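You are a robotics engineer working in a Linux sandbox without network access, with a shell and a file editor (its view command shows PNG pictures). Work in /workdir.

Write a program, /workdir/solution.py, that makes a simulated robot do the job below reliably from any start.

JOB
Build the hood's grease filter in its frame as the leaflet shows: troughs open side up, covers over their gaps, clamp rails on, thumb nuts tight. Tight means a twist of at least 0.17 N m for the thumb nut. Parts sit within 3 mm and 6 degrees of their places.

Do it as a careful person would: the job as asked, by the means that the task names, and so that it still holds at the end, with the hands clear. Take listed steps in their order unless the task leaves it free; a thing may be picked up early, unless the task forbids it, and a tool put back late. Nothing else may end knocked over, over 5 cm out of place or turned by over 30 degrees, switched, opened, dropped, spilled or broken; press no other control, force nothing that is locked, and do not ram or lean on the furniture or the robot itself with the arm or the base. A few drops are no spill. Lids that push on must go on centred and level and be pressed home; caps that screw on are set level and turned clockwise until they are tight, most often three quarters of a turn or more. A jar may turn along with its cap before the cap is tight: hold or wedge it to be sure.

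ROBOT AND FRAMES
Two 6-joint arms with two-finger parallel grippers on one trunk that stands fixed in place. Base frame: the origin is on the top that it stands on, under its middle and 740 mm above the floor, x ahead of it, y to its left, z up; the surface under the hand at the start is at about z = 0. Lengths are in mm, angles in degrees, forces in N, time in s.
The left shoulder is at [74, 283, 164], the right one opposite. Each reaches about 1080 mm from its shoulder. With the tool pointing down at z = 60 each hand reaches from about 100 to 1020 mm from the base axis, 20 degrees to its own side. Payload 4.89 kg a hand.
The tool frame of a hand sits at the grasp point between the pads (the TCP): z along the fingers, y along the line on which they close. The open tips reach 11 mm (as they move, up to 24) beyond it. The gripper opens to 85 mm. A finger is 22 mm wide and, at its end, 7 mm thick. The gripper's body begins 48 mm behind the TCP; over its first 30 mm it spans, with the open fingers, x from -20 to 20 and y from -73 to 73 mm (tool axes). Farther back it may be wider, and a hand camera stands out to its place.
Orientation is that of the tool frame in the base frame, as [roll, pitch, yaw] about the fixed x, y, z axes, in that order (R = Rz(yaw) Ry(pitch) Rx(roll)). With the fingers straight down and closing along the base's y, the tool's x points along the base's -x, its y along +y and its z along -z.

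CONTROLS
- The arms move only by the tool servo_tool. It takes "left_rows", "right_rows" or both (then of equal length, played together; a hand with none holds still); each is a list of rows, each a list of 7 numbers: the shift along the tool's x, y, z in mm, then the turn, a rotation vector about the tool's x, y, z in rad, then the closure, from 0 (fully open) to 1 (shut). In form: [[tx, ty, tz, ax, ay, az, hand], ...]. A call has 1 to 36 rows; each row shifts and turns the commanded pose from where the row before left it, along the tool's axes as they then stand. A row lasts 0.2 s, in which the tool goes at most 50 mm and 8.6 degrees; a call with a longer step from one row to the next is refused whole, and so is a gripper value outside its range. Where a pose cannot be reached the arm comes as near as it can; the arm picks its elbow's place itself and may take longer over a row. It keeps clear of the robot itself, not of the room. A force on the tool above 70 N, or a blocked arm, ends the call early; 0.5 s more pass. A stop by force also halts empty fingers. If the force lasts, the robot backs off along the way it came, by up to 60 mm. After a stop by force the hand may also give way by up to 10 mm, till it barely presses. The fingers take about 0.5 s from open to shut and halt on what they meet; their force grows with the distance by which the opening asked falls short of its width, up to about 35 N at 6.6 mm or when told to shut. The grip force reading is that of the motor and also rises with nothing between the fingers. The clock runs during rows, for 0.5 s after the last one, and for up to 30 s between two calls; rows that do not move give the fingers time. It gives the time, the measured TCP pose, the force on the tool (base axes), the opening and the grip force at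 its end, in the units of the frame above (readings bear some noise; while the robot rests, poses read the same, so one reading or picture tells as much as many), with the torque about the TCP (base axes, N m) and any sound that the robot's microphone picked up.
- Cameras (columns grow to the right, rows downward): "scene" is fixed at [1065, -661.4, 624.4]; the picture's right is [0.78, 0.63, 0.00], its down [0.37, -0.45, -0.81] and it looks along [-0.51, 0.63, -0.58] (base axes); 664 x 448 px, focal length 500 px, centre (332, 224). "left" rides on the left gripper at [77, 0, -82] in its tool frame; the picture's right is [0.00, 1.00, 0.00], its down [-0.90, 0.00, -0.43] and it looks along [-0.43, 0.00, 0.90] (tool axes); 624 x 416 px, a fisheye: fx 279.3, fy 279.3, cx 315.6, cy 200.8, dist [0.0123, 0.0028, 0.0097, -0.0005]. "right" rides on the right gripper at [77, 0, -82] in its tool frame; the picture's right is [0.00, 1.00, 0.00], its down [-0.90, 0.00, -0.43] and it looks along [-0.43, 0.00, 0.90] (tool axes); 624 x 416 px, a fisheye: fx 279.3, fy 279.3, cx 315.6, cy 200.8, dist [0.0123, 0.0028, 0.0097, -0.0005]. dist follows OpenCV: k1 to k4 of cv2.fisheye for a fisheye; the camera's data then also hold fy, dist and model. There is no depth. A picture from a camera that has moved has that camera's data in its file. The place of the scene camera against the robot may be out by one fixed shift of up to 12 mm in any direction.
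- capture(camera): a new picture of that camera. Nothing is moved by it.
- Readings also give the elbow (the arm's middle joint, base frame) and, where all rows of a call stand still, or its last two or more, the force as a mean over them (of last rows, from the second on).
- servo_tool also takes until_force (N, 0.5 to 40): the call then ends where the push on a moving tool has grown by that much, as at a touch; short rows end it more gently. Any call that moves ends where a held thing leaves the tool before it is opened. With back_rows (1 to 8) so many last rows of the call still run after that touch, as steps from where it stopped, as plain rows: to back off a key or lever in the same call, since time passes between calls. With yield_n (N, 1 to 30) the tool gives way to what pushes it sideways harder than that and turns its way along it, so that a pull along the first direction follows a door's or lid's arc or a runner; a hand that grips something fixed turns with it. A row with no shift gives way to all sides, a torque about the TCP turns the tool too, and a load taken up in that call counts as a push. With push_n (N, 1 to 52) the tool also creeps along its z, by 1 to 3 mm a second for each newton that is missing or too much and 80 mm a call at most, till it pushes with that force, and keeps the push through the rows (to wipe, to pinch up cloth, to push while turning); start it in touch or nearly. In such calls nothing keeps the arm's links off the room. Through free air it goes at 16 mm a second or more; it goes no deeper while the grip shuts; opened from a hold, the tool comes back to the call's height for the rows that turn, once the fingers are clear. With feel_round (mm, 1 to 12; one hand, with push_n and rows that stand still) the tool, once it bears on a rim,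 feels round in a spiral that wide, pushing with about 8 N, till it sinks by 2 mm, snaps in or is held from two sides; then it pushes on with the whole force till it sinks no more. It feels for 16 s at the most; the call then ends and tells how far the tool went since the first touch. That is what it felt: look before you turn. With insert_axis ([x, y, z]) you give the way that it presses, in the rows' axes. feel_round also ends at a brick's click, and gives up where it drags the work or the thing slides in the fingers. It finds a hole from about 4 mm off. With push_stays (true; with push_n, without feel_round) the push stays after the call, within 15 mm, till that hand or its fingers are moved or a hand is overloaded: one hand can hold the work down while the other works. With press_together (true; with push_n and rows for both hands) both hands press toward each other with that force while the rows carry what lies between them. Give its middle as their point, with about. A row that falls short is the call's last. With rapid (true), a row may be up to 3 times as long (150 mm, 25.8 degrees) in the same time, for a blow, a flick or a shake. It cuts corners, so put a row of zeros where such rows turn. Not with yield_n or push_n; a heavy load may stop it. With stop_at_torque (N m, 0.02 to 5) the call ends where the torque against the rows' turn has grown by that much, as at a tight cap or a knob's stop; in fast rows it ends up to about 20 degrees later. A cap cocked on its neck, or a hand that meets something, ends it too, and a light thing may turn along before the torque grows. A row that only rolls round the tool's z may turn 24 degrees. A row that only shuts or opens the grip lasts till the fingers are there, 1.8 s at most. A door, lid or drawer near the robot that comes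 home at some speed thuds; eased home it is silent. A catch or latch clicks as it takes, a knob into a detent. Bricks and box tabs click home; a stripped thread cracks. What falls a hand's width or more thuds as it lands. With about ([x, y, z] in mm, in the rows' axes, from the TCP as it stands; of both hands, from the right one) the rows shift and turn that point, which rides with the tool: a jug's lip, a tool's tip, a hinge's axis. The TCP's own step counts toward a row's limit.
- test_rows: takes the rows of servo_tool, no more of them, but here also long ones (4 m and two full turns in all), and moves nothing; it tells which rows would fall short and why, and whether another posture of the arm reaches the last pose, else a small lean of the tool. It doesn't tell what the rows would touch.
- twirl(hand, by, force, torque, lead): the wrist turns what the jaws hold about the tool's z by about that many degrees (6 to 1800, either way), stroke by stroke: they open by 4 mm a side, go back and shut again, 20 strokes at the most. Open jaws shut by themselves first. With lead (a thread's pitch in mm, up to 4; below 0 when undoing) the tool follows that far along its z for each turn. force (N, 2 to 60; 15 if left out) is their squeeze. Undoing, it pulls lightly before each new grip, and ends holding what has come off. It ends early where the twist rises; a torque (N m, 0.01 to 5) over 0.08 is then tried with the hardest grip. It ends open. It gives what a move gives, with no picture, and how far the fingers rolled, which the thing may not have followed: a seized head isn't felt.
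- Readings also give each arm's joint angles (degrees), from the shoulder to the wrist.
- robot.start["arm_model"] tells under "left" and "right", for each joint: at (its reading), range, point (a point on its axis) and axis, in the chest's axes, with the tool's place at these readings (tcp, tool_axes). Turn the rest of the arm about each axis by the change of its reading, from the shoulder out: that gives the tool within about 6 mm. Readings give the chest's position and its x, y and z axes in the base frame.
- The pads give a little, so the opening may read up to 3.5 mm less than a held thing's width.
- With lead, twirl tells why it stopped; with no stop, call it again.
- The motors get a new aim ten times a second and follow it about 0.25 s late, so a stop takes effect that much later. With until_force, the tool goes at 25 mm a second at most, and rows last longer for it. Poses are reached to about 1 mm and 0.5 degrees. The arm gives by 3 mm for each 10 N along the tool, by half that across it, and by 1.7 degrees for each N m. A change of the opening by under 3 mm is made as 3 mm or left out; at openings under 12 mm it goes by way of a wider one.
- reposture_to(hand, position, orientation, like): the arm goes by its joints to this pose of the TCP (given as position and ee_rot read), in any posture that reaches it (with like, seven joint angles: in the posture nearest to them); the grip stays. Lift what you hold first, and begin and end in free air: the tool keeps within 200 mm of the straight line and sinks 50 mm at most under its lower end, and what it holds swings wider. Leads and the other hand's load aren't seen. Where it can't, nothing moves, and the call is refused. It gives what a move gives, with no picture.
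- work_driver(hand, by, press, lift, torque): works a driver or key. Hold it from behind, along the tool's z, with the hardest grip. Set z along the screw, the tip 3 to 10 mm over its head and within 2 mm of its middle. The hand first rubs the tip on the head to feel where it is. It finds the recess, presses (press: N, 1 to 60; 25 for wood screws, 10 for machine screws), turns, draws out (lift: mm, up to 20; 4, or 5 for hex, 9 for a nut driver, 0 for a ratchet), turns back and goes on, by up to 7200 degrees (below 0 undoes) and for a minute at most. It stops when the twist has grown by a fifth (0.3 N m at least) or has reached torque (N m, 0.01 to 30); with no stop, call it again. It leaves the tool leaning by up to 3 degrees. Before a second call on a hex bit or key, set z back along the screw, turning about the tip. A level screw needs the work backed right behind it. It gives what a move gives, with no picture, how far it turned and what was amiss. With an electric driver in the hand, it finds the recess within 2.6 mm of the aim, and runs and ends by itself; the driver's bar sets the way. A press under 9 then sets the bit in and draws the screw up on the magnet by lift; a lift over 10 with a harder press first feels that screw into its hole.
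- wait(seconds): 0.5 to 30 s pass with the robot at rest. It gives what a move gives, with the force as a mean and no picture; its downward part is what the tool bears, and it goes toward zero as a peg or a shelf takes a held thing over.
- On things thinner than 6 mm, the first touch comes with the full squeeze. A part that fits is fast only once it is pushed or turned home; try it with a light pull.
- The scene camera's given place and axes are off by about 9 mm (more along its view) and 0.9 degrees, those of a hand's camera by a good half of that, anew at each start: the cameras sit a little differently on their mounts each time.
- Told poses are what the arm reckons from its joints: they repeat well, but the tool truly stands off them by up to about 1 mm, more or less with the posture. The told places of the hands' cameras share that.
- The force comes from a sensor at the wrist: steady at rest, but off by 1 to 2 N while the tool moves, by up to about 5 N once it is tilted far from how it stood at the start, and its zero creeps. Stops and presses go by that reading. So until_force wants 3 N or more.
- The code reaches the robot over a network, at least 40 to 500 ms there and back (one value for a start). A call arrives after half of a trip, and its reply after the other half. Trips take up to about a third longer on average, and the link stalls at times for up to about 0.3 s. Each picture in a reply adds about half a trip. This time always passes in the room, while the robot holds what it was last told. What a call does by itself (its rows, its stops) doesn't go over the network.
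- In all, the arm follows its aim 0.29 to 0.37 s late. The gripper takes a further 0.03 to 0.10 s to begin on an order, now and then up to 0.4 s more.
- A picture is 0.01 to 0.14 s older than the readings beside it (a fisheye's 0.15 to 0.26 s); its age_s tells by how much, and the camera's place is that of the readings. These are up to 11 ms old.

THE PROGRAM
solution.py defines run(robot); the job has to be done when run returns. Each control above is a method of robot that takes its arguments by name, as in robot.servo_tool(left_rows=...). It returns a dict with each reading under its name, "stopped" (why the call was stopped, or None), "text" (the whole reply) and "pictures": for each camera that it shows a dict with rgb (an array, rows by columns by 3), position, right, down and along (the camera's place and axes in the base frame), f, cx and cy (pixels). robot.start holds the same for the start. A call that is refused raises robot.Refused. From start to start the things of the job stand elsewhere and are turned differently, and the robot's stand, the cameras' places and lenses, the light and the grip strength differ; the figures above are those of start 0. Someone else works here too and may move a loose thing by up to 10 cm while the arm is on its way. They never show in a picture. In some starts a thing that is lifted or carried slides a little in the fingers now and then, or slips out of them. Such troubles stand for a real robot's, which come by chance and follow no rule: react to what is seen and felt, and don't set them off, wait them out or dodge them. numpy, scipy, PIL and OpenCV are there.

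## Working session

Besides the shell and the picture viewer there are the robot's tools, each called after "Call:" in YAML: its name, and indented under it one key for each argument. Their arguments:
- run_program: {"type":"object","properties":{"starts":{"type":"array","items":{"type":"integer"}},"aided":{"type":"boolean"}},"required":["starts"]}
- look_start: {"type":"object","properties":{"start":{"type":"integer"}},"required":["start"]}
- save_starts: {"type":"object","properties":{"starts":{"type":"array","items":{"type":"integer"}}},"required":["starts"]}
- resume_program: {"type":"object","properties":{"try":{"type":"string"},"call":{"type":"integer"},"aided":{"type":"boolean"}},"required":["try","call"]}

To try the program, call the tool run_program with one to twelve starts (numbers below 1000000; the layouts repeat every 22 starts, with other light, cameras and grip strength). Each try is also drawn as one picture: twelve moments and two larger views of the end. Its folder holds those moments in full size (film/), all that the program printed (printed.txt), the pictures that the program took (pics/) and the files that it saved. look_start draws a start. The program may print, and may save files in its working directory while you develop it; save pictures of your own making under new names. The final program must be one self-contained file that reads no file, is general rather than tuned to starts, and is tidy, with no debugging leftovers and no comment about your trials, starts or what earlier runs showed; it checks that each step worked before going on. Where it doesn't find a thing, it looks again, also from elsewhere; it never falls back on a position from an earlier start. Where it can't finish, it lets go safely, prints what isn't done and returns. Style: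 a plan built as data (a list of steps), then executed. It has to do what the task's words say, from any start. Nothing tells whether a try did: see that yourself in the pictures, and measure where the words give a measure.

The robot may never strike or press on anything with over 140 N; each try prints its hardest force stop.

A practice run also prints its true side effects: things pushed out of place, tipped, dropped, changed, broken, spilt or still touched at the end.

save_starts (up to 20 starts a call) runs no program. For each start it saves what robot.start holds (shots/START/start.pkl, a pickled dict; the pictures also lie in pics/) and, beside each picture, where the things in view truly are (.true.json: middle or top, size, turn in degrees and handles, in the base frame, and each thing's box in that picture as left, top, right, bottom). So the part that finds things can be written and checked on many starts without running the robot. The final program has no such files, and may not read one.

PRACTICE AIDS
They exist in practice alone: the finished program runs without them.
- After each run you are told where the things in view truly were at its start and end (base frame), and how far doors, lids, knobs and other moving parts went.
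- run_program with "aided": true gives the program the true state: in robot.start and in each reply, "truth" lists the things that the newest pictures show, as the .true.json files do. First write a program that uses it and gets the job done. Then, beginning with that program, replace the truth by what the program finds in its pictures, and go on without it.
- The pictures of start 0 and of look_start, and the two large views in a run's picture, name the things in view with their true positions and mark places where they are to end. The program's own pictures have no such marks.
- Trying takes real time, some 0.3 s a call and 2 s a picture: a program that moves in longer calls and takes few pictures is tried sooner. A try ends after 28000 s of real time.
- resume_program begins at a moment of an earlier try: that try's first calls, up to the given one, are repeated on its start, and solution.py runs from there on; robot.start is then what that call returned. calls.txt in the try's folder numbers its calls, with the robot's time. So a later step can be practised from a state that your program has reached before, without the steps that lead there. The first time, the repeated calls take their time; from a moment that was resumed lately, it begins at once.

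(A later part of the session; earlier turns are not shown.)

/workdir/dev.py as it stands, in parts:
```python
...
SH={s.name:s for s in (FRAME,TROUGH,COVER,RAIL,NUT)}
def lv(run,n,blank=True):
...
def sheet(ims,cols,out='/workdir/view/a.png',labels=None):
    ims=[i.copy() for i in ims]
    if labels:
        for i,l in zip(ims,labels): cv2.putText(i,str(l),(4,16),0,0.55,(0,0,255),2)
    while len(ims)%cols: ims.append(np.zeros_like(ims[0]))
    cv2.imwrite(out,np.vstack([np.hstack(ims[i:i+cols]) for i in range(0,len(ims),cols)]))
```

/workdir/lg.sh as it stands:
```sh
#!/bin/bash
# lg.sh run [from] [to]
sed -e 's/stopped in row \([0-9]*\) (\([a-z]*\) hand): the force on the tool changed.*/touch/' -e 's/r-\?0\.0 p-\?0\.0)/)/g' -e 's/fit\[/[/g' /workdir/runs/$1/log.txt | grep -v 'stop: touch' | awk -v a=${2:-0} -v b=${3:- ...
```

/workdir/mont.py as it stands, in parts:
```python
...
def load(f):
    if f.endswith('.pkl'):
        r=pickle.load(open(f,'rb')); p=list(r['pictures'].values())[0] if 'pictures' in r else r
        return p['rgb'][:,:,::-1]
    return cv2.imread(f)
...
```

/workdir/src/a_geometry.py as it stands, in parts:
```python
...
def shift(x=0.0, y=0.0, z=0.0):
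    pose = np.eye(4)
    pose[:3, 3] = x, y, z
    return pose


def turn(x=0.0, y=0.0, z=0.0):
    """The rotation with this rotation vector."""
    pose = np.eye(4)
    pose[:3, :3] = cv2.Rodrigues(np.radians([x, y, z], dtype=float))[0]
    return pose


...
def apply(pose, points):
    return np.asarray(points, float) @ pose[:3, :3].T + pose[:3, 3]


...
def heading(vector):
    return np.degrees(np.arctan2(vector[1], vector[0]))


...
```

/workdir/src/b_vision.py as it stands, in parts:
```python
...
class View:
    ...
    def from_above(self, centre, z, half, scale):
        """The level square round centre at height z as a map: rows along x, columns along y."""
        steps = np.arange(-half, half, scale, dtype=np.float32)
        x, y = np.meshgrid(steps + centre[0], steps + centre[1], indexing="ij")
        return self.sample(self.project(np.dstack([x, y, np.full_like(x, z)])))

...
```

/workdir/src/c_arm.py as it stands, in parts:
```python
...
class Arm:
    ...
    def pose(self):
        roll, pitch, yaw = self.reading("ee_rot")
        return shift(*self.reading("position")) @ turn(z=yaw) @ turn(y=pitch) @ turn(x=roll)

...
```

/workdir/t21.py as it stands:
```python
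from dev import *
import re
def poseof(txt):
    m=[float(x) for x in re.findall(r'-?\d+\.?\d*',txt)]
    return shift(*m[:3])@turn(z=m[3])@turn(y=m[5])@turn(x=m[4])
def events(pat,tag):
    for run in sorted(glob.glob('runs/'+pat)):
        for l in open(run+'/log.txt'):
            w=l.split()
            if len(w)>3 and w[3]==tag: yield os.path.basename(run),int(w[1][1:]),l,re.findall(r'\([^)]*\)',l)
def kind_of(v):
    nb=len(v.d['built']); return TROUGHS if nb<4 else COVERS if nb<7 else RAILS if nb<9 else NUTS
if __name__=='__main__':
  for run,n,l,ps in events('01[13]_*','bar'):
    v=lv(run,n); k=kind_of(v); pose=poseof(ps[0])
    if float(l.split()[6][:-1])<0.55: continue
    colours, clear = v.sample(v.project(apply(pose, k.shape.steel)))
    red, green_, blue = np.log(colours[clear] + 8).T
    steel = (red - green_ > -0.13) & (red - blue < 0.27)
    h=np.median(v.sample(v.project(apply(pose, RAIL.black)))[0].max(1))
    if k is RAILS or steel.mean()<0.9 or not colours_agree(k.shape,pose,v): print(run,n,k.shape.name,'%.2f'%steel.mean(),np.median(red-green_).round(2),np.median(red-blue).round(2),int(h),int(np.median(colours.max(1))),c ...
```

```bash
cd /workdir; cat > lgd.sh <<'E'
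#!/bin/bash
W=${W:-175} ./lg.sh "$@" | grep -v "stroke\|step \|frame \[\|  real\| pre \[0.[6-9]\| pre \[1\| held \[0.[6-9]\| held \[1\| stud " | sed -e 's/\.[0-9]\([ )]\)/\1/g'
E
chmod +x lgd.sh; ./lgd.sh 017_start1101 125 420 | head -90
```

```text
c125 p37 t240 grip 0.62 40.00
c132 p39 t252 set 3.25 [-0.2, -0.1, 0.0] [0.11, -0.08, -0.03]
c137 p40 t258 bar [0.95 1.00 0.95] (411 5 4 y90 ) (-0 89 3 y-0 )
c137 p40 t258 down [0.96 1.00 0.96] (0 -0 1 y-0 r-0 p-0)
c137 p40 t258 DONE trough 4
c142 p42 t269 scan cover(374 315 8 y90 r-0 p0)1.00 cover(439 315 8 y90 )1.00 cover(505 315 8 y89 r0 p0)0.99 clamp(647 297 8 y97 r-0 p
c144 p43 t274 bar [0.76 1.00 0.82] (373 315 10 y89 ) (309 124 9 y-0 )
c151 p44 t284 grip 0.74 40.00
c154 p44 t289 INJECT cover 0.64 (522 -3 90 y-89 r180 p0) (-10 -21 90 y179 r-180 p0)
c154 p44 t289 TROUBLE the cover has left the left hand
c157 p45 t294 scan
c159 p46 t298 scan
c161 p47 t302 scan cover(439 314 8 y89 r0 p0)1.00 cover(504 314 8 y89 r0 p0)0.95 clamp(647 297 7 y97 r-0 p0)0.86 clamp(571 314 7 y89.
c163 p48 t307 bar [0.67 1.00 0.75] (439 314 10 y89 ) (308 59 10 y-0 )
c165 p49 t309 pre [0.44 0.94 0.53] (-0 0 -0 y-0 )
c168 p49 t314 grip 0.38 40.00
c177 p51 t328 set -0.74 [-2.0, 0.3, 2.5] [0.16, -0.07, 0.11]
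c182 p52 t335 bar [0.93 0.94 0.93] (561 8 13 y-89 ) (0 -59 13 y180 )
c182 p52 t335 down [0.94 0.94 0.94] (0 0 -0 y-0 )
c182 p52 t335 DONE cover 1
c186 p54 t343 bar [0.85 1.00 0.89] (505 315 5 y89 r0 p-3) (308 -6 5 y-0 r0 p-3)
c188 p55 t347 bar [0.71 0.90 0.76] (505 315 8 y89 ) (308 -6 8 y-0 )
c195 p56 t364 grip 0.46 40.00
c202 p58 t376 set 21.77 [-0.1, 0.0, 1.0] [-0.06, -0.07, 0.01]
c209 p60 t385 set 22.31 [-0.2, 0.0, 0.9] [-0.14, -0.06, 0.03]
c212 p61 t388 held [0.52 0.72 0.55] (3 0 0 y-0 r0 p-6)
c218 p62 t396 set 24.58 [-0.8, 1.0, 2.5] [0.04, 0.02, 0.04]
c227 p64 t407 set 22.80 [-0.3, -0.1, 2.8] [0.03, 0.01, 0.03]
c237 p66 t420 set 26.26 [-1.6, 0.6, 4.1] [0.09, 0.01, 0.07]
c240 p67 t423 held [0.48 0.67 0.53] (-16 0 5 y0 r0 p-7)
c242 p67 t427   stop: stopped in row 2 (left hand): the force on the tool passed its limit at 85 N (the readings are from after the stop); the commanded pose is now the measur
c242 p67 t427 TROUBLE the left arm fell short of [501.  57.  45.]: stopped in row 2 (left hand): the force on the tool passed its limit at 85 N (the readings are from after th
c251 p68 t446 scan cover(506 149 9 y102 r-0 p-0)0.88 clamp(614 415 8 y110 r-0 p0)0.84 cover(583 151 28 y108 r-0 p-1)0.83 cover(623 148 
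c253 p69 t450 scan cover(475 103 24 y105 r0 p-14)1.02 cover(486 107 28 y112 r-0 p17)0.81 cover(529 125 30 y101 r-0 p-0)0.72
c255 p70 t456 bar [0.63 1.00 0.72] (479 110 14 y107 r14 p-0) (1 56 14 y0 r14 p-0)
c255 p70 t456 down [0.15 0.96 0.35] (1 -2 2 y-0 )
c257 p71 t460 bar [0.50 0.95 0.62] (482 111 16 y108 ) (1 53 16 y0 )
c257 p71 t460 down [0.13 0.95 0.34] (-0 -1 1 y-0 r0 p-0)
c257 p71 t460 TROUBLE no cover lies where one was seen
c259 p72 t470 scan clamp(614 415 8 y110 r-0 p0)0.82
c261 p73 t475 scan cover(475 103 24 y105 r0 p-14)0.98 cover(572 138 33 y101 r-1 p12)0.92 cover(528 121 29 y98 r2 p12)0.82 cover(489 111.7
c263 p74 t481 bar [0.22 0.86 0.38] (565 136 39 y106 ) (-0 -33 39 y-1 )
c265 p75 t485 bar [0.52 0.97 0.61] (589 144 6 y107 r-1 p-5) (0 -58 6 y-0 r-1 p-5)
c265 p75 t485 TROUBLE no cover lies where one was seen
c267 p76 t493 scan clamp(614 415 8 y110 r-0 p0)0.83
c269 p77 t497 scan cover(475 103 24 y105 r0 p-14)1.03 cover(571 138 32 y101 r-0 p12)0.96 cover(485 107 28 y112 r-0 p17)0.80 cover(452 100
c271 p78 t502 bar [0.42 0.51 0.47] (506 120 17 y119 ) (2 28 17 y11 )
c273 p79 t506 bar [0.21 0.52 0.29] (509 113 14 y119 ) (-5 27 14 y12 )
c273 p79 t506 down [0.45 0.38 0.43] (-0 0 0 y0 r0 p-0)
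c273 p79 t506 TROUBLE no cover lies where one was seen
c275 p80 t516 scan clamp(614 415 7 y110 r-0 p0)0.85
c277 p81 t520 scan cover(473 102 25 y104 r0 p15)0.93 cover(511 118 28 y89 r0 p12)0.72 cover(501 115 23 y117 r13 p3)0.71
c279 p82 t524 scan clamp(614 415 8 y110 r-0 p0)0.85
c281 p83 t528 scan clamp(615 415 7 y110 r-0 p0)0.86
c283 p84 t531 scan clamp(615 415 7 y110 r-0 p0)0.85
c285 p85 t535 scan cover(594 424 34 y108 r-11 p5)0.96
c287 p86 t539 bar [0.57 0.25 0.52] (604 420 45 y108 r12 p14) (258 -157 45 y0 r12 p14)
c289 p87 t543 bar [0.49 0.50 0.49] (602 413 24 y110 ) (253 -153 24 y2 )
c289 p87 t543 TROUBLE no cover lies where one was seen
c291 p88 t551 scan clamp(614 415 8 y110 r-0 p0)0.85
c293 p89 t555 scan cover(572 138 32 y101 r-0 p12)0.93 cover(528 121 29 y99 r3 p12)0.88 cover(493 109 3 y114 r-13 p1)0.73
c295 p90 t560 scan clamp(614 415 7 y110 r-0 p0)0.86
c297 p91 t563 scan clamp(615 415 7 y110 r-0 p0)0.86
c299 p92 t567 scan clamp(614 414 8 y110 r-0 p0)0.87
c301 p93 t571 scan cover(594 424 34 y108 r-11 p5)0.94 cover(515 411 17 y98 r-13 p3)0.45
c303 p94 t575 scan cover(475 103 24 y105 r0 p-14)1.00 cover(527 121 30 y99 r2 p13)0.80 cover(486 107 28 y112 r-0 p17)0.79 cover(463 103.6
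c305 p95 t580 bar [0.95 0.61 0.76] (476 110 17 y101 ) (2 59 17 y-5 )
c305 p95 t580 down [0.40 1.00 0.76] (1 -1 1 y-0 )
c305 p95 t580 DONE cover 2
c309 p97 t586 scan clamp(614 415 7 y110 r-0 p0)0.87
c311 p98 t590 scan clamp(614 415 7 y110 r-0 p0)0.87
c313 p99 t594 scan clamp(615 415 7 y110 r-0 p0)0.90
c315 p100 t597 scan cover(594 424 35 y108 r-11 p5)0.93 cover(587 468 6 y116 r-2 p-15)0.54
c317 p101 t602 scan
c319 p102 t607 bar [0.84 0.72 0.81] (581 143 36 y108 r10 p-2) (1 -51 36 y0 r10 p-2)
c321 p103 t612 bar [0.66 0.70 0.67] (560 124 28 y106 r-10 p18) (-10 -25 28 y-1 r-10 p18)
c321 p103 t612 down [0.55 0.40 0.51] (-0 2 1 y-0 r-0 p-0)
c321 p103 t612 DONE cover 3
c325 p105 t623 scan clamp(614 415 8 y110 r-0 p0)0.86
c327 p106 t625 scan clamp(614 415 7 y110 r-0 p0)0.85
c329 p107 t628 scan clamp(615 415 7 y110 r-0 p0)0.87
c331 p108 t631 scan clamp(614 415 7 y110 r-0 p0)0.85
c333 p109 t634 scan
c335 p110 t639 bar [0.84 0.67 0.78] (614 415 7 y110 ) (250 -165 7 y2 )
c340 p111 t647 grip 0.39 12.00
c346 p113 t656 held [0.51 0.64 0.57] (3 -1 10 y-0 r-1 p-12)
c348 p113 t659 TROUBLE the left arm fell short of [486. 238.  85.]: None
c358 p114 t678 scan clamp(512 430 8 y96 r0 p0)0.82
c360 p115 t682 scan
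c362 p116 t687 bar [0.74 0.67 0.71] (512 430 8 y96 ) (295 -72 8 y-11 )
```

```bash
cd /workdir && cat > t42.py <<'E'
from t21 import *
def meta(run,m): return pickle.load(open(f'runs/{run}/v%03d.pkl'%m,'rb'))
def is_frame_view(d): return d['mount'] is not None and norm(d['tool'][:3,3]-(470,40,345))<5
def drops():
    out=[]
    for run,n,l,ps in events('017_*','INJECT'):
        name=l.split()[4]; N=len(glob.glob(f'runs/{run}/v*.pkl'))
        d0=meta(run,n)
        bef=next((m for m in range(n,0,-1) if is_frame_view(meta(run,m))),None)
        aft=next((m for m in range(n+1,N+1) if is_frame_view(meta(run,m))),None)
        out.append((run,name,n,bef,aft,poseof(ps[0])))
    return out
if __name__=='__main__':
    D=drops(); pickle.dump(D,open('drops.pkl','wb'))
    for run,name,n,bef,aft,tool in D:
        v=lv(run,aft); F=[t for t in v.truth if 'frame' in t['name']][0]; Fp=shift(*F['centre'][:2])@turn(z=F['yaw'])
        T=[t for t in v.truth if name in t['name'] and 'board' not in t['name'] and all(norm(np.array(t['centre'])-apply(v.frame.pose@q,SH[a].middle))>7 for a,q in v.d['built'])]
        t=min(T,key=lambda t:norm(np.array(t['centre'][:2])-tool[:2,3]))
        sc=[l for r,m,l,ps in events(run,'scan') if m in (aft,aft-1)]
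        got=[poseof(p)[:3,3] for l in sc for p in re.findall(r'\([^)]*\)',l)]
        print(run[9:],name[:5],n,bef,aft,'tool',tool[:2,3].round(),'y%.0f'%heading(tool[:3,0]),'truth',t['centre'],t['yaw'],'tilt',t['tilt'],t['foot_top_z'],'rel',apply(inv(Fp),t['centre'])[:2].round(),'%.0f'%((t['yaw']-F['yaw']+90)%180-90),'SEEN' if any(norm(g[:2]-t['centre'][:2])<20 for g in got) else 'MISSED')
E
python3 t42.py
```

```text
1101 troug 17 15 19 tool [ 527. -100.] y-122 truth [532.0, -112.0, 41.0] -139.0 tilt 0 [32.0, 50.0] rel [-121.  -29.] -50 SEEN
1101 cover 44 41 46 tool [522.  -3.] y-90 truth [482.0, 96.0, 37.0] 91.0 tilt 12 [6.0, 68.0] rel [88. 17.] 0 MISSED
1102 troug 17 15 19 tool [459. -36.] y88 truth [435.0, -117.0, 41.0] 92.0 tilt 0 [32.0, 50.0] rel [-128.   33.] 3 SEEN
1102 cover 48 46 50 tool [452. 223.] y-156 truth [461.0, 256.0, 31.0] 42.0 tilt 9 [8.0, 54.0] rel [246.  13.] -47 SEEN
1102 cover 65 62 67 tool [460. 196.] y179 truth [491.0, 219.0, 19.0] 17.0 tilt 1 [8.0, 30.0] rel [209. -17.] -72 SEEN
1102 clamp 87 84 89 tool [465.  90.] y179 truth [505.0, 135.0, 50.0] 16.0 tilt 0 [32.0, 67.0] rel [126. -33.] -73 MISSED
1102 thumb 108 98 110 tool [539. -91.] y-30 truth [559.0, -35.0, 18.0] -85.0 tilt 90 [1.0, 34.0] rel [-43. -90.] 6 SEEN
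1102 thumb 127 110 129 tool [ 614. -295.] y-127 truth [591.0, -382.0, 18.0] 58.0 tilt 50 [1.0, 35.0] rel [-390. -128.] -31 SEEN
1104 troug 11 8 13 tool [582. -56.] y-85 truth [533.0, -131.0, 41.0] 89.0 tilt 1 [31.0, 52.0] rel [-141.  -34.] -6 SEEN
1104 cover 50 47 52 tool [517.  -1.] y-86 truth [472.0, 108.0, 40.0] 91.0 tilt 13 [6.0, 74.0] rel [102.   6.] -4 MISSED
1104 cover 61 59 63 tool [476. 107.] y111 truth [480.0, 102.0, 58.0] -48.0 tilt 8 [36.0, 80.0] rel [95. -1.] 37 MISSED
1107 troug 29 27 31 tool [477. -45.] y94 truth [517.0, -153.0, 37.0] 94.0 tilt 12 [8.0, 65.0] rel [-165.   14.] 1 SEEN
1107 cover 49 46 51 tool [538.  50.] y-87 truth [504.0, 169.0, 40.0] 95.0 tilt 3 [26.0, 55.0] rel [158.  10.] 2 MISSED
1107 cover 85 82 87 tool [483. 192.] y-177 truth [509.0, 217.0, 19.0] 23.0 tilt 1 [8.0, 30.0] rel [205.   2.] -70 SEEN
1107 clamp 96 94 98 tool [587. 222.] y-124 truth [603.0, 247.0, 39.0] 61.0 tilt 7 [8.0, 70.0] rel [230. -93.] -32 MISSED
1107 thumb 117 106 119 tool [ 424. -102.] y-25 truth [469.0, -94.0, 43.0] 67.0 tilt 0 [35.0, 50.0] rel [-103.   58.] -26 SEEN
1107 thumb 129 119 131 tool [593. -90.] y-23 truth [602.0, -111.0, 43.0] -111.0 tilt 0 [35.0, 50.0] rel [-127.  -73.] -24 SEEN
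1108 troug 23 21 25 tool [438. 167.] y89 truth [454.0, 79.0, 26.0] 89.0 tilt 10 [0.0, 51.0] rel [-17.  12.] 0 SEEN
1108 cover 47 45 49 tool [466.  12.] y-90 truth [456.0, 73.0, 30.0] 94.0 tilt 8 [6.0, 53.0] rel [-23.  10.] 5 SEEN
1108 clamp 74 72 76 tool [502.  90.] y49 truth [504.0, 105.0, 58.0] -118.0 tilt 4 [32.0, 84.0] rel [ 10. -38.] -27 MISSED
1113 troug 17 15 19 tool [515.  71.] y88 truth [508.0, -31.0, 27.0] 90.0 tilt 11 [0.0, 54.0] rel [-33. -29.] 2 MISSED
1113 cover 46 43 48 tool [520. 109.] y112 truth [519.0, 101.0, 40.0] -60.0 tilt 6 [21.0, 60.0] rel [ 99. -36.] 32 SEEN
1113 cover 67 65 69 tool [473. 207.] y-160 truth [494.0, 226.0, 33.0] 34.0 tilt 13 [3.0, 62.0] rel [223.  -6.] -54 SEEN
1113 clamp 89 86 91 tool [492. 119.] y-166 truth [512.0, 170.0, 43.0] 22.0 tilt 15 [8.0, 78.0] rel [168. -26.] -66 SEEN
1113 thumb 102 91 104 tool [586. -80.] y-113 truth [594.0, -75.0, 22.0] 156.0 tilt 7 [12.0, 31.0] rel [ -74. -117.] 68 SEEN
1113 thumb 129 121 131 tool [ 460. -189.] y-62 truth [591.0, -76.0, 22.0] 155.0 tilt 7 [12.0, 31.0] rel [ -75. -117.] 67 SEEN
1115 troug 15 12 17 tool [540. -57.] y-91 truth [498.0, -122.0, 40.0] 93.0 tilt 3 [26.0, 54.0] rel [168.  29.] 4 MISSED
1115 cover 69 66 71 tool [468. 114.] y-90 truth [440.0, 219.0, 40.0] 93.0 tilt 3 [26.0, 54.0] rel [-173.  -31.] 3 MISSED
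1117 troug 23 21 25 tool [450.  31.] y86 truth [448.0, -63.0, 30.0] 116.0 tilt 13 [0.0, 61.0] rel [-62.  17.] 30 SEEN
1117 cover 47 43 49 tool [535.  77.] y86 truth [503.0, 153.0, 40.0] 86.0 tilt 3 [26.0, 55.0] rel [157. -23.] 0 MISSED
1117 cover 91 87 93 tool [454. 183.] y165 truth [487.0, 211.0, 18.0] 5.0 tilt 4 [5.0, 30.0] rel [214.  -3.] -81 SEEN
1117 clamp 116 110 118 tool [513. 151.] y152 truth [554.0, 199.0, 40.0] 138.0 tilt 9 [8.0, 71.0] rel [206. -71.] 52 SEEN
1117 thumb 141 131 143 tool [ 499. -187.] y-70 truth [617.0, -155.0, 8.0] -10.0 tilt 180 [0.0, 15.0] rel [-142. -158.] 84 SEEN
1120 troug 28 26 30 tool [455.  39.] y93 truth [471.0, -60.0, 32.0] 92.0 tilt 14 [0.0, 64.0] rel [-69.  18.] -2 SEEN
1120 cover 48 44 50 tool [539. 100.] y94 truth [532.0, 89.0, 37.0] -68.0 tilt 8 [14.0, 60.0] rel [ 75. -53.] 18 MISSED
1121 troug 29 27 31 tool [367.  43.] y87 truth [402.0, -67.0, 37.0] 87.0 tilt 4 [21.0, 52.0] rel [-39.  49.] 1 SEEN
1121 cover 41 38 43 tool [432. 176.] y-167 truth [434.0, 210.0, 35.0] 29.0 tilt 0 [26.0, 44.0] rel [240.  37.] -57 SEEN
1121 cover 53 50 55 tool [461.  51.] y87 truth [467.0, 49.0, 41.0] -79.0 tilt 0 [32.0, 50.0] rel [82. -7.] 15 MISSED
1125 troug 29 27 31 tool [ 373. -122.] y160 truth [382.0, -172.0, 32.0] 149.0 tilt 14 [8.0, 55.0] rel [ 53. 173.] -26 SEEN
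1125 cover 48 45 50 tool [488. 127.] y125 truth [504.0, 147.0, 36.0] -34.0 tilt 16 [8.0, 63.0] rel [ -41. -155.] -29 SEEN
1125 cover 60 57 62 tool [523.   1.] y52 truth [511.0, 5.0, 41.0] -111.0 tilt 0 [32.0, 50.0] rel [-60. -14.] 74 SEEN
1125 clamp 72 69 74 tool [597. 197.] y-97 truth [609.0, 232.0, 38.0] -97.0 tilt 6 [8.0, 68.0] rel [-138. -249.] 88 SEEN
1125 thumb 97 84 99 tool [ 553. -110.] y-38 truth [577.0, -125.0, 43.0] -24.0 tilt 0 [35.0, 50.0] rel [-137.  109.] -19 SEEN
1125 thumb 110 107 112 tool [ 405. -156.] y-95 truth [307.0, -142.0, 8.0] 64.0 tilt 0 [0.0, 15.0] rel [130. 150.] 69 SEEN
1141 troug 18 16 20 tool [447. -45.] y87 truth [419.0, -150.0, 37.0] 88.0 tilt 12 [8.0, 67.0] rel [-159.   16.] 3 SEEN
1141 cover 54 51 56 tool [456.  99.] y93 truth [471.0, 99.0, 41.0] -68.0 tilt 0 [32.0, 50.0] rel [ 94. -14.] 27 MISSED
1141 cover 69 66 71 tool [396. 104.] y93 truth [410.0, 101.0, 41.0] -69.0 tilt 0 [32.0, 50.0] rel [90. 47.] 26 MISSED
```

```bash
cd /workdir && cat > t43.py <<'E'
from t42 import *
D=pickle.load(open('drops.pkl','rb'))
def change_map(v,b,z=40,half=300,scale=2.0):
    c=v.frame.pose[:2,3]
    (now,clear),(then,was)=(w.from_above(c,z,half,scale) for w in (v,b))
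    exposed=then*np.median(v.image[::8,::8]/(b.image[::8,::8]+1))
    k=np.ones((3,3),np.uint8)
    lo,hi=cv2.erode(np.minimum(then,exposed),k),cv2.dilate(np.maximum(then,exposed),k)
    return now,then,np.maximum(lo-now,now-hi).max(2).clip(0)*(clear&was)
if __name__=='__main__':
    ims=[];lab=[]
    for run,name,n,bef,aft,tool in [d for d in D if d[1]==sys.argv[1]][int(sys.argv[2]):int(sys.argv[3])]:
        v,b=lv(run,aft),lv(run,bef); now,then,d=change_map(v,b)
        ims+=[now.clip(0,255).astype(np.uint8)[:,:,::-1],np.dstack([(d*8).clip(0,255).astype(np.uint8)]*3)]; lab+=[run[9:]+' %d'%aft,'']
    sheet([i[30:270] for i in ims],6,labels=lab)
E
python3 t43.py cover 0 18
```

```text
(no output)
```

View /workdir/view/a.png

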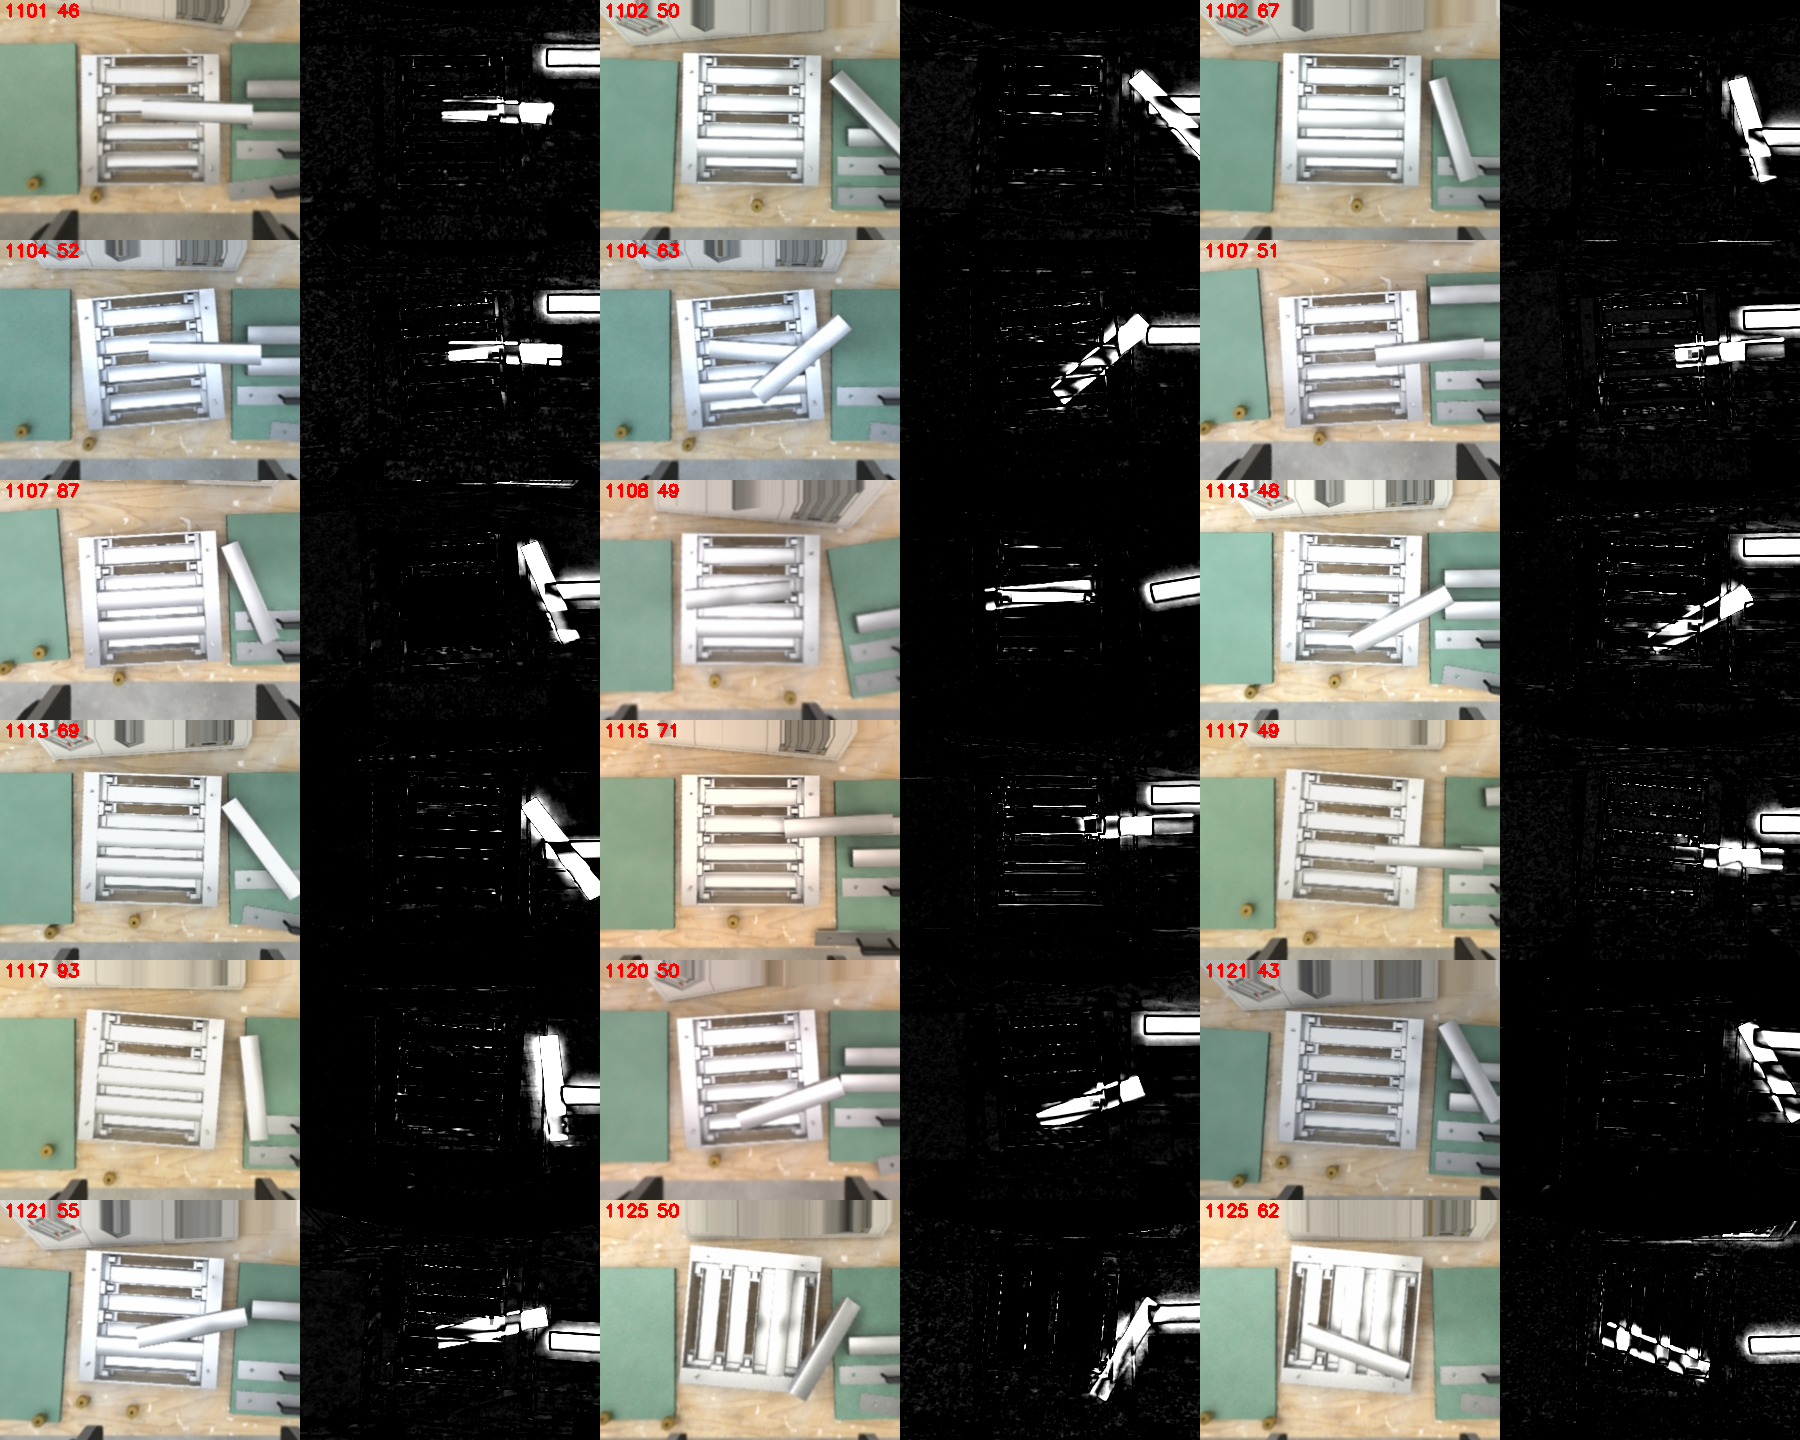

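```bash
cd /workdir && for a in "1104 172 260" "1107 160 260" "1115 28 130" ; do set -- $a; echo "== $1"; W=150 ./lgd.sh 017_start$1 $2 $3 | grep -v "scan$\|grip 0\." | head -48; done
```

```text
== 1104
c184 p57 t343 set -0.29 [-0.2, 0.1, 1.8] [0.07, -0.06, 0.02]
c189 p58 t348 bar [0.88 1.00 0.91] (545 11 15 y-85 ) (0 -59 15 y180 )
c189 p58 t348 down [0.91 1.00 0.93] (0 0 1 y-0 r-0 p-0)
c189 p58 t348 DONE cover 1
c193 p60 t357 bar [0.77 1.00 0.83] (437 315 8 y90 ) (311 22 7 y-4 )
c201 p61 t372 INJECT cover 0.87 (476 107 92 y110 r179 p-0) (101 1 91 y16 r179 p-0)
c201 p61 t372 TROUBLE the cover has left the left hand
c205 p62 t377 scan clamp(571 316 7 y90 r-0 p-0)0.78
c209 p64 t385 scan clamp(660 386 7 y83 r-0 p-0)0.92 clamp(570 314 7 y90 r0 p0)0.87 cover(502 172 7 y179 r-12 p-0)0
c211 p65 t390 bar [0.51 0.36 0.46] (515 162 3 y179 ) (154 -42 3 y84 )
c213 p66 t394 bar [0.69 0.18 0.53] (510 163 -12 y-180 ) (155 -37 -12 y85 )
c213 p66 t394 TROUBLE no cover lies where one was seen
c215 p67 t403 scan clamp(570 316 7 y90 r-0 p-0)0.85
c217 p68 t406 scan clamp(563 27 29 y96 r13 p-1)0.67
c219 p69 t411 scan clamp(660 385 7 y83 r-0 p-0)0.93 clamp(570 314 7 y89 )0.89 cover(501 169 26 y-0 r-12 p2)0.67
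c221 p70 t414 scan clamp(660 385 7 y83 r-0 p-0)0.90 clamp(570 314 7 y90 r-0 p0)0.89 cover(575 169 11 y4 r0 p-12)0.
c223 p71 t418 bar [0.66 0.53 0.62] (576 161 5 y0 ) (147 -102 5 y-94 )
c225 p72 t420 TROUBLE the cover is not where it was
c229 p73 t425 scan clamp(571 315 7 y90 r-0 p-0)0.84
c231 p74 t429 scan cover(568 261 6 y88 r-13 p2)0.76
c233 p75 t435 bar [0.85 0.52 0.79] (569 262 12 y90 ) (248 -104 12 y-4 )
c235 p76 t440 bar [0.73 0.19 0.62] (570 262 -5 y90 ) (248 -105 -5 y-4 )
c235 p76 t440 TROUBLE no cover lies where one was seen
c237 p77 t448 scan clamp(570 315 7 y90 r-0 p-0)0.78
c239 p78 t451 scan cover(568 260 7 y88 r-13 p2)0.76
c241 p79 t456 scan clamp(660 385 7 y83 r-0 p-0)0.91 clamp(571 314 7 y90 r-0 p0)0.84 cover(501 177 23 y-0 r12 p3)0.
c243 p80 t459 scan clamp(660 385 7 y83 r-0 p-0)0.92 clamp(570 314 7 y90 r-0 p0)0.89 cover(575 169 11 y4 r1 p-11)0.
c245 p81 t463 scan clamp(570 314 7 y90 r-0 p0)0.91 cover(567 172 25 y1 r-0 p-3)0.64 cover(373 462 5 y175 r-1 p11)0
c247 p82 t466 scan clamp(571 314 7 y90 r-0 p0)0.92 clamp(659 386 8 y83 r-0 p-0)0.88 cover(668 616 12 y93 r9 p-2)0.
c251 p84 t475 bar [0.34 0.53 0.39] (561 172 18 y4 ) (159 -88 18 y-90 )
c253 p85 t479 bar [0.33 0.28 0.31] (569 172 12 y4 ) (158 -96 12 y-90 )
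c253 p85 t479 TROUBLE no cover lies where one was seen
c255 p86 t489 scan clamp(570 315 7 y90 r-0 p-0)0.85
c259 p88 t498 scan cover(555 312 41 y90 r-9 p-0)0.95 clamp(659 385 7 y83 r-0 p-0)0.92 cover(501 169 27 y-0 r-12 p2.7
== 1107
c160 p49 t318 grip 6.71 40.00
c163 p49 t323 INJECT cover 0.50 (537 49 99 y-87 r-179 p0) (37 -16 99 y179 r-179 p0)
c163 p49 t323 TROUBLE the cover has left the left hand
c167 p50 t330 scan cover(389 284 7 y92 r0 p0)1.00 clamp(564 294 28 y91 r0 p0)0.56
c169 p51 t333 scan cover(389 269 26 y92 r0 p1)1.20
c171 p52 t339 bar [0.80 0.67 0.76] (389 262 26 y92 ) (258 120 26 y-0 )
c173 p53 t343 bar [0.93 1.00 0.95] (388 285 8 y92 ) (280 119 8 y-1 )
c180 p54 t360 grip 1.00 40.00
c187 p56 t373 set -0.58 [0.3, -1.0, 1.4] [0.18, 0.05, 0.01]
c192 p57 t378 bar [0.88 1.00 0.91] (582 13 16 y-86 ) (-1 -60 16 y-179 )
c192 p57 t378 down [0.89 1.00 0.92] (0 0 1 y-0 r0 p-0)
c192 p57 t378 DONE cover 1
c196 p59 t386 scan clamp(639 319 7 y91 r-0 p0)0.90 clamp(573 317 7 y91 r-0 p0)0.87 cover(596 169 1 y1 r0 p2)0.75
c198 p60 t390 bar [0.58 0.88 0.68] (593 165 -6 y1 ) (149 -79 -7 y-91 )
c201 p61 t395 bar [0.61 0.49 0.57] (590 166 -11 y1 ) (150 -76 -12 y-91 )
c201 p61 t395 TROUBLE no cover lies where one was seen
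c205 p63 t408 scan clamp(639 319 7 y91 r-0 p0)0.91 clamp(573 317 7 y91 r-0 p0)0.90 cover(635 168 4 y-178 r11 p-2)0
c207 p64 t410 scan clamp(639 319 7 y91 r-0 p0)0.91 clamp(573 317 8 y91 )0.90
c209 p65 t413 scan clamp(639 320 7 y91 )0.91 clamp(573 318 7 y91 r-0 p0)0.91 cover(382 160 11 y1 r-12 p0)0.72 cover(28
c211 p66 t416 bar [0.53 0.76 0.61] (381 157 10 y2 ) (153 133 10 y-90 )
c218 p67 t427 grip 1.00 31.20
c219 p67 t428 TROUBLE the cover is not well in the fingers
c223 p68 t434 scan clamp(574 318 6 y92 r0 p-0)0.87
c227 p70 t443 bar [0.43 0.84 0.55] (380 156 11 y-178 ) (152 133 11 y88 )
c229 p71 t448 bar [0.34 0.56 0.40] (372 158 -11 y-177 ) (155 142 -11 y89 )
c229 p71 t448 TROUBLE no cover lies where one was seen
c231 p72 t457 scan clamp(574 318 6 y92 r0 p-0)0.87
c235 p74 t466 scan clamp(639 319 7 y91 r-0 p-0)0.92 clamp(573 317 7 y91 r-0 p0)0.90 cover(614 247 36 y90 r7 p1)0.6
c237 p75 t469 scan clamp(639 319 7 y91 r-0 p0)0.91 clamp(573 317 7 y91 )0.90 cover(503 169 35 y93 r-0 p1)0.87 cover(63
c239 p76 t474 bar [1.00 0.86 0.97] (504 168 30 y94 r0 p3) (157 9 30 y1 r0 p3)
c241 p77 t479 bar [0.88 0.65 0.82] (504 168 30 y94 r0 p3) (157 10 30 y1 r0 p3)
c252 p80 t504 set -1.11 [0.6, -0.1, 3.2] [0.0, 0.18, -0.02]
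c257 p81 t511 bar [0.91 0.81 0.88] (522 11 15 y-86 ) (-0 0 15 y-179 )
c257 p81 t511 down [0.90 0.92 0.90] (-0 1 0 y-0 r-0 p-0)
c257 p81 t511 DONE cover 2
== 1115
c29 p13 t62 scan troug(436 -215 8 y89 r0 p-0)0.99 troug(373 -244 9 y90 r0 p0)0.96 troug(503 -244 9 y90 r-0 p-0)0.9
c31 p14 t66 bar [0.99 1.00 0.99] (436 -214 8 y89 ) (-261 33 8 y0 )
c38 p15 t77 DROPS {0: 0.5682737102461451, 4: 0.4405132427684493, 5: 0.7956871845054443, 7: 0.9486836117664217, 9: 0.9074606602294937, 10: 0.7443252102
c40 p15 t80 INJECT trough 0.57 (540 -57 89 y-90 r179 p0) (-103 -69 89 y179 r179 p0)
c40 p15 t80 TROUBLE the trough has left the right hand
c43 p16 t85 scan troug(373 -245 7 y89 r0 p0)0.90 troug(571 -244 8 y90 r-0 p-0)0.82
c47 p18 t94 bar [0.99 1.00 0.99] (372 -245 7 y90 ) (-293 95 7 y0 )
c54 p19 t104 grip 1.32 40.20
c61 p21 t116 set 1.24 [0.8, -0.9, 1.2] [0.15, 0.11, 0.0]
c66 p22 t122 bar [0.92 1.00 0.92] (560 48 3 y89 ) (3 -89 3 y-0 )
c66 p22 t122 down [0.94 0.97 0.94] (0 0 1 y-0 r-0 p-0)
c66 p22 t122 DONE trough 1
c71 p24 t133 bar [0.98 1.00 0.98] (571 -246 7 y90 ) (-291 -102 7 y0 )
c84 p27 t153 set 21.72 [0.8, 0.1, 0.3] [0.0, 0.09, 0.04]
c93 p29 t164 set 26.21 [1.5, -0.1, 0.0] [-0.12, 0.09, -0.02]
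c100 p31 t173 set 26.87 [0.5, 0.5, -0.5] [-0.18, 0.07, 0.03]
c109 p33 t184 set 21.86 [1.2, 0.7, 1.6] [-0.03, 0.1, 0.11]
c118 p35 t196 set 26.11 [2.2, -0.8, -0.1] [-0.05, 0.06, -0.04]
c127 p37 t207 set 33.83 [0.4, -0.2, 0.8] [-0.12, 0.08, 0.03]
```

```bash
cd /workdir && for a in "1121 165 300" "1141 165 250" "1108 60 120" "1108 240 275"; do set -- $a; echo "== $1"; W=150 ./lgd.sh 017_start$1 $2 $3 | grep -v "scan$\|grip 0\." | head -42; done
```

```text
== 1121
c173 p48 t324 set -1.58 [0.2, 0.8, 1.3] [-0.25, 0.04, 0.04]
c178 p49 t330 bar [0.93 0.89 0.92] (515 -34 16 y86 ) (1 -61 16 y0 )
c178 p49 t330 down [1.00 0.83 0.96] (-0 0 1 y0 )
c178 p49 t330 DONE cover 1
c182 p51 t337 bar [0.71 1.00 0.78] (505 258 27 y86 ) (293 -32 27 y-0 )
c184 p52 t341 bar [0.85 1.00 0.89] (506 279 9 y86 ) (314 -32 8 y-0 )
c194 p53 t366 INJECT cover 0.95 (460 51 92 y86 r179 p-0) (84 -1 91 y0 r179 p-0)
c194 p53 t366 TROUBLE the cover has left the left hand
c198 p54 t372 scan cover(439 284 8 y86 r-0 p-0)1.00 clamp(572 276 7 y86 r-0 p-0)0.82 clamp(638 272 7 y86 r0 p-1)0.
c200 p55 t375 scan cover(438 276 28 y86 r0 p0)0.98 clamp(572 275 7 y86 r0 p-0)0.89 clamp(638 272 7 y86 r-0 p-0)0.8
c202 p56 t380 bar [0.72 0.86 0.76] (438 263 26 y86 ) (293 33 26 y-0 )
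c204 p57 t384 bar [0.92 1.00 0.94] (439 283 9 y86 ) (314 33 9 y-0 )
c216 p59 t411 TROUBLE the left arm fell short of [456. -10.  64.]: None
c225 p60 t431 scan cover(439 282 8 y86 r-0 p0)1.00 clamp(572 274 7 y86 r0 p0)0.89 clamp(639 270 6 y86 r-0 p-0)0.80
c227 p61 t434 scan cover(437 275 28 y86 r0 p0)0.98 clamp(572 275 7 y86 r0 p0)0.89 clamp(638 271 7 y86 r0 p-0)0.82 
c229 p62 t440 bar [0.81 0.81 0.81] (437 262 26 y86 ) (292 34 26 y0 )
c231 p63 t444 bar [0.93 1.00 0.95] (439 282 9 y86 ) (312 34 9 y0 )
c233 p64 t454 pre [0.13 0.00 0.11] (0 1 0 y-1 )
c233 p64 t454 TROUBLE the cover is not where it was
c237 p65 t460 scan cover(479 311 8 y87 r0 p-0)0.98 clamp(572 274 7 y86 r0 p0)0.86 clamp(639 270 6 y86 r-0 p-0)0.82
c239 p66 t464 scan clamp(572 275 7 y86 r0 p-0)0.90 clamp(638 271 7 y86 r-0 p-0)0.85 cover(569 114 29 y176 r0 p0)0.
c241 p67 t470 bar [0.81 1.00 0.85] (479 311 8 y87 ) (343 -4 8 y0 )
c253 p69 t490 TROUBLE the left arm fell short of [455. -10.  65.]: None
c262 p70 t510 scan cover(479 310 8 y87 )0.99 clamp(573 274 7 y86 )0.89 clamp(639 270 7 y86 r-0 p0)0.84
c264 p71 t513 scan clamp(572 275 7 y86 r0 p-0)0.89 clamp(638 271 7 y86 r-0 p-0)0.82 cover(585 117 -2 y174 r4 p10)0
c266 p72 t519 bar [0.83 0.94 0.86] (479 311 8 y87 ) (343 -3 8 y1 )
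c282 p75 t543 set 24.47 [-0.4, 0.1, 4.4] [0.11, 0.1, 0.07]
c285 p76 t546 held [0.58 0.89 0.65] (-0 -0 0 y-0 r0 p-6)
c291 p77 t553 set 25.05 [-0.6, -0.3, 2.8] [0.12, 0.06, 0.06]
c296 p78 t560 TROUBLE the left arm fell short of [456.  -4.  57.]: None
== 1141
c168 p49 t307 bar [0.85 1.00 0.89] (440 315 5 y89 r0 p-3) (306 33 5 y4 r0 p-3)
c170 p50 t312 bar [0.84 0.25 0.69] (440 314 2 y89 ) (305 33 3 y4 )
c170 p50 t312 TROUBLE no cover lies where one was seen
c174 p52 t324 scan cover(438 314 8 y89 )1.00 cover(504 314 8 y89 )1.00 clamp(636 313 7 y89 r-0 p-0)0.92 clamp(570 314 
c176 p53 t328 bar [0.75 1.00 0.81] (506 314 8 y90 ) (311 -31 8 y4 )
c186 p54 t346 INJECT cover 0.90 (456 99 90 y92 r-179 p0) (92 -0 90 y7 r-179 p0)
c186 p54 t346 TROUBLE the cover has left the left hand
c190 p55 t352 scan clamp(571 314 7 y89 r0 p-0)0.86
c192 p56 t355 scan cover(570 149 19 y177 r1 p6)0.65
c194 p57 t360 bar [0.57 0.78 0.63] (573 157 9 y179 ) (160 -112 9 y94 )
c196 p58 t367 pre [0.56 0.00 0.45] (0 0 0 y0 )
c196 p58 t367 TROUBLE the cover is not where it was
c200 p59 t376 scan clamp(571 314 7 y89 r0 p-0)0.88 clamp(637 315 7 y90 r0 p-1)0.83
c202 p60 t379 scan cover(470 98 32 y112 r-0 p0)1.12 cover(568 151 21 y-0 r-0 p-8)0.52
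c204 p61 t384 bar [0.97 0.92 0.96] (469 97 32 y112 ) (92 -13 32 y27 )
c219 p64 t405 set -0.83 [0.1, 0.2, 0.6] [-0.03, 0.01, -0.01]
c224 p65 t410 bar [0.99 0.81 0.94] (446 8 15 y85 ) (1 1 15 y-0 )
c224 p65 t410 down [0.99 0.83 0.95] (1 1 1 y-0 r-0 p0)
c224 p65 t410 DONE cover 2
c228 p67 t417 scan cover(438 314 8 y89 )1.00 clamp(636 313 7 y89 r-0 p-0)0.91 clamp(570 313 7 y89 r-0 p-0)0.87
c230 p68 t422 bar [0.73 1.00 0.80] (439 314 8 y89 ) (305 34 8 y4 )
c240 p69 t439 INJECT cover 0.91 (396 104 93 y92 r179 p-0) (92 59 93 y7 r179 p-0)
c240 p69 t439 TROUBLE the cover has left the left hand
c243 p70 t444 scan clamp(571 314 7 y90 r0 p-0)0.86
c245 p71 t447 scan cover(559 241 28 y89 r-11 p0)0.65
c247 p72 t452 scan clamp(636 313 7 y89 )0.94 clamp(570 314 7 y89 r-0 p-0)0.89 cover(505 162 6 y-0 r-12 p1)0.55 cover(4
c249 p73 t456 bar [0.72 0.31 0.60] (473 161 19 y179 r-13 p2) (156 -12 19 y94 r-13 p2)
== 1108
c64 p19 t111 set 0.04 [-0.3, 0.1, 0.3] [0.04, -0.08, -0.03]
c69 p20 t117 bar [0.95 1.00 0.95] (496 96 4 y89 ) (0 -31 4 y0 )
c69 p20 t117 down [0.97 1.00 0.97] (0 -1 1 y0 r-0 p-0)
c69 p20 t117 DONE trough 2
c74 p22 t127 bar [0.91 1.00 0.92] (505 -194 8 y90 ) (-290 -44 8 y0 )
c81 p23 t136 grip 1.12 40.00
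c84 p23 t142 INJECT trough 0.83 (437 166 90 y89 r179 p0) (69 29 90 y0 r179 p-0)
c84 p23 t142 TROUBLE the trough has left the right hand
c89 p25 t149 scan troug(452 83 10 y86 r-0 p11)0.97 troug(571 -195 7 y89 r-1 p0)0.86 troug(606 101 6 y109 r-1 p-16)
c91 p26 t155 bar [0.67 1.00 0.69] (453 75 16 y88 r-1 p3) (-21 11 16 y-0 r-1 p3)
c93 p27 t160 bar [0.79 0.97 0.80] (453 79 18 y88 r-1 p9) (-17 11 18 y-0 r-1 p9)
c93 p27 t160 down [0.18 0.61 0.22] (-0 -0 1 y0 )
c109 p30 t192 set 0.70 [-0.3, -1.0, 1.4] [0.16, -0.05, 0.0]
c114 p31 t198 bar [0.90 0.97 0.91] (436 97 4 y-91 ) (-0 29 4 y179 )
c114 p31 t198 down [0.93 0.91 0.93] (-0 -0 0 y-0 r-0 p0)
c114 p31 t198 DONE trough 3
c119 p33 t208 bar [0.91 1.00 0.92] (571 -194 8 y90 ) (-289 -110 7 y0 )
== 1108
c242 p67 t420 bar [0.88 0.74 0.83] (568 437 8 y99 ) (341 -98 8 y10 )
c252 p70 t438 set 0.28 [0.0, -0.2, -0.8] [0.04, 0.0, 0.02]
c256 p71 t443 bar [0.67 0.45 0.60] (468 217 31 y179 ) (120 -0 31 y90 )
c256 p71 t443 down [0.75 0.52 0.67] (-0 0 1 y0 r0 p-0)
c256 p71 t443 DONE clamp rail 1
c260 p73 t453 bar [0.82 0.79 0.81] (633 448 8 y99 ) (352 -163 8 y10 )
c268 p74 t470 INJECT clamp rail 0.80 (501 90 125 y48 r-179 p-0) (-6 -34 125 y-40 r-179 p-0)
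c268 p74 t470 TROUBLE the clamp rail has left the left hand
```

```bash
cd /workdir && sed -i 's/if d\[1\]==sys.argv\[1\]/if d[1] in sys.argv[1].split(",")/' t43.py && python3 t43.py clamp,trough 0 18
```

```text
(no output)
```

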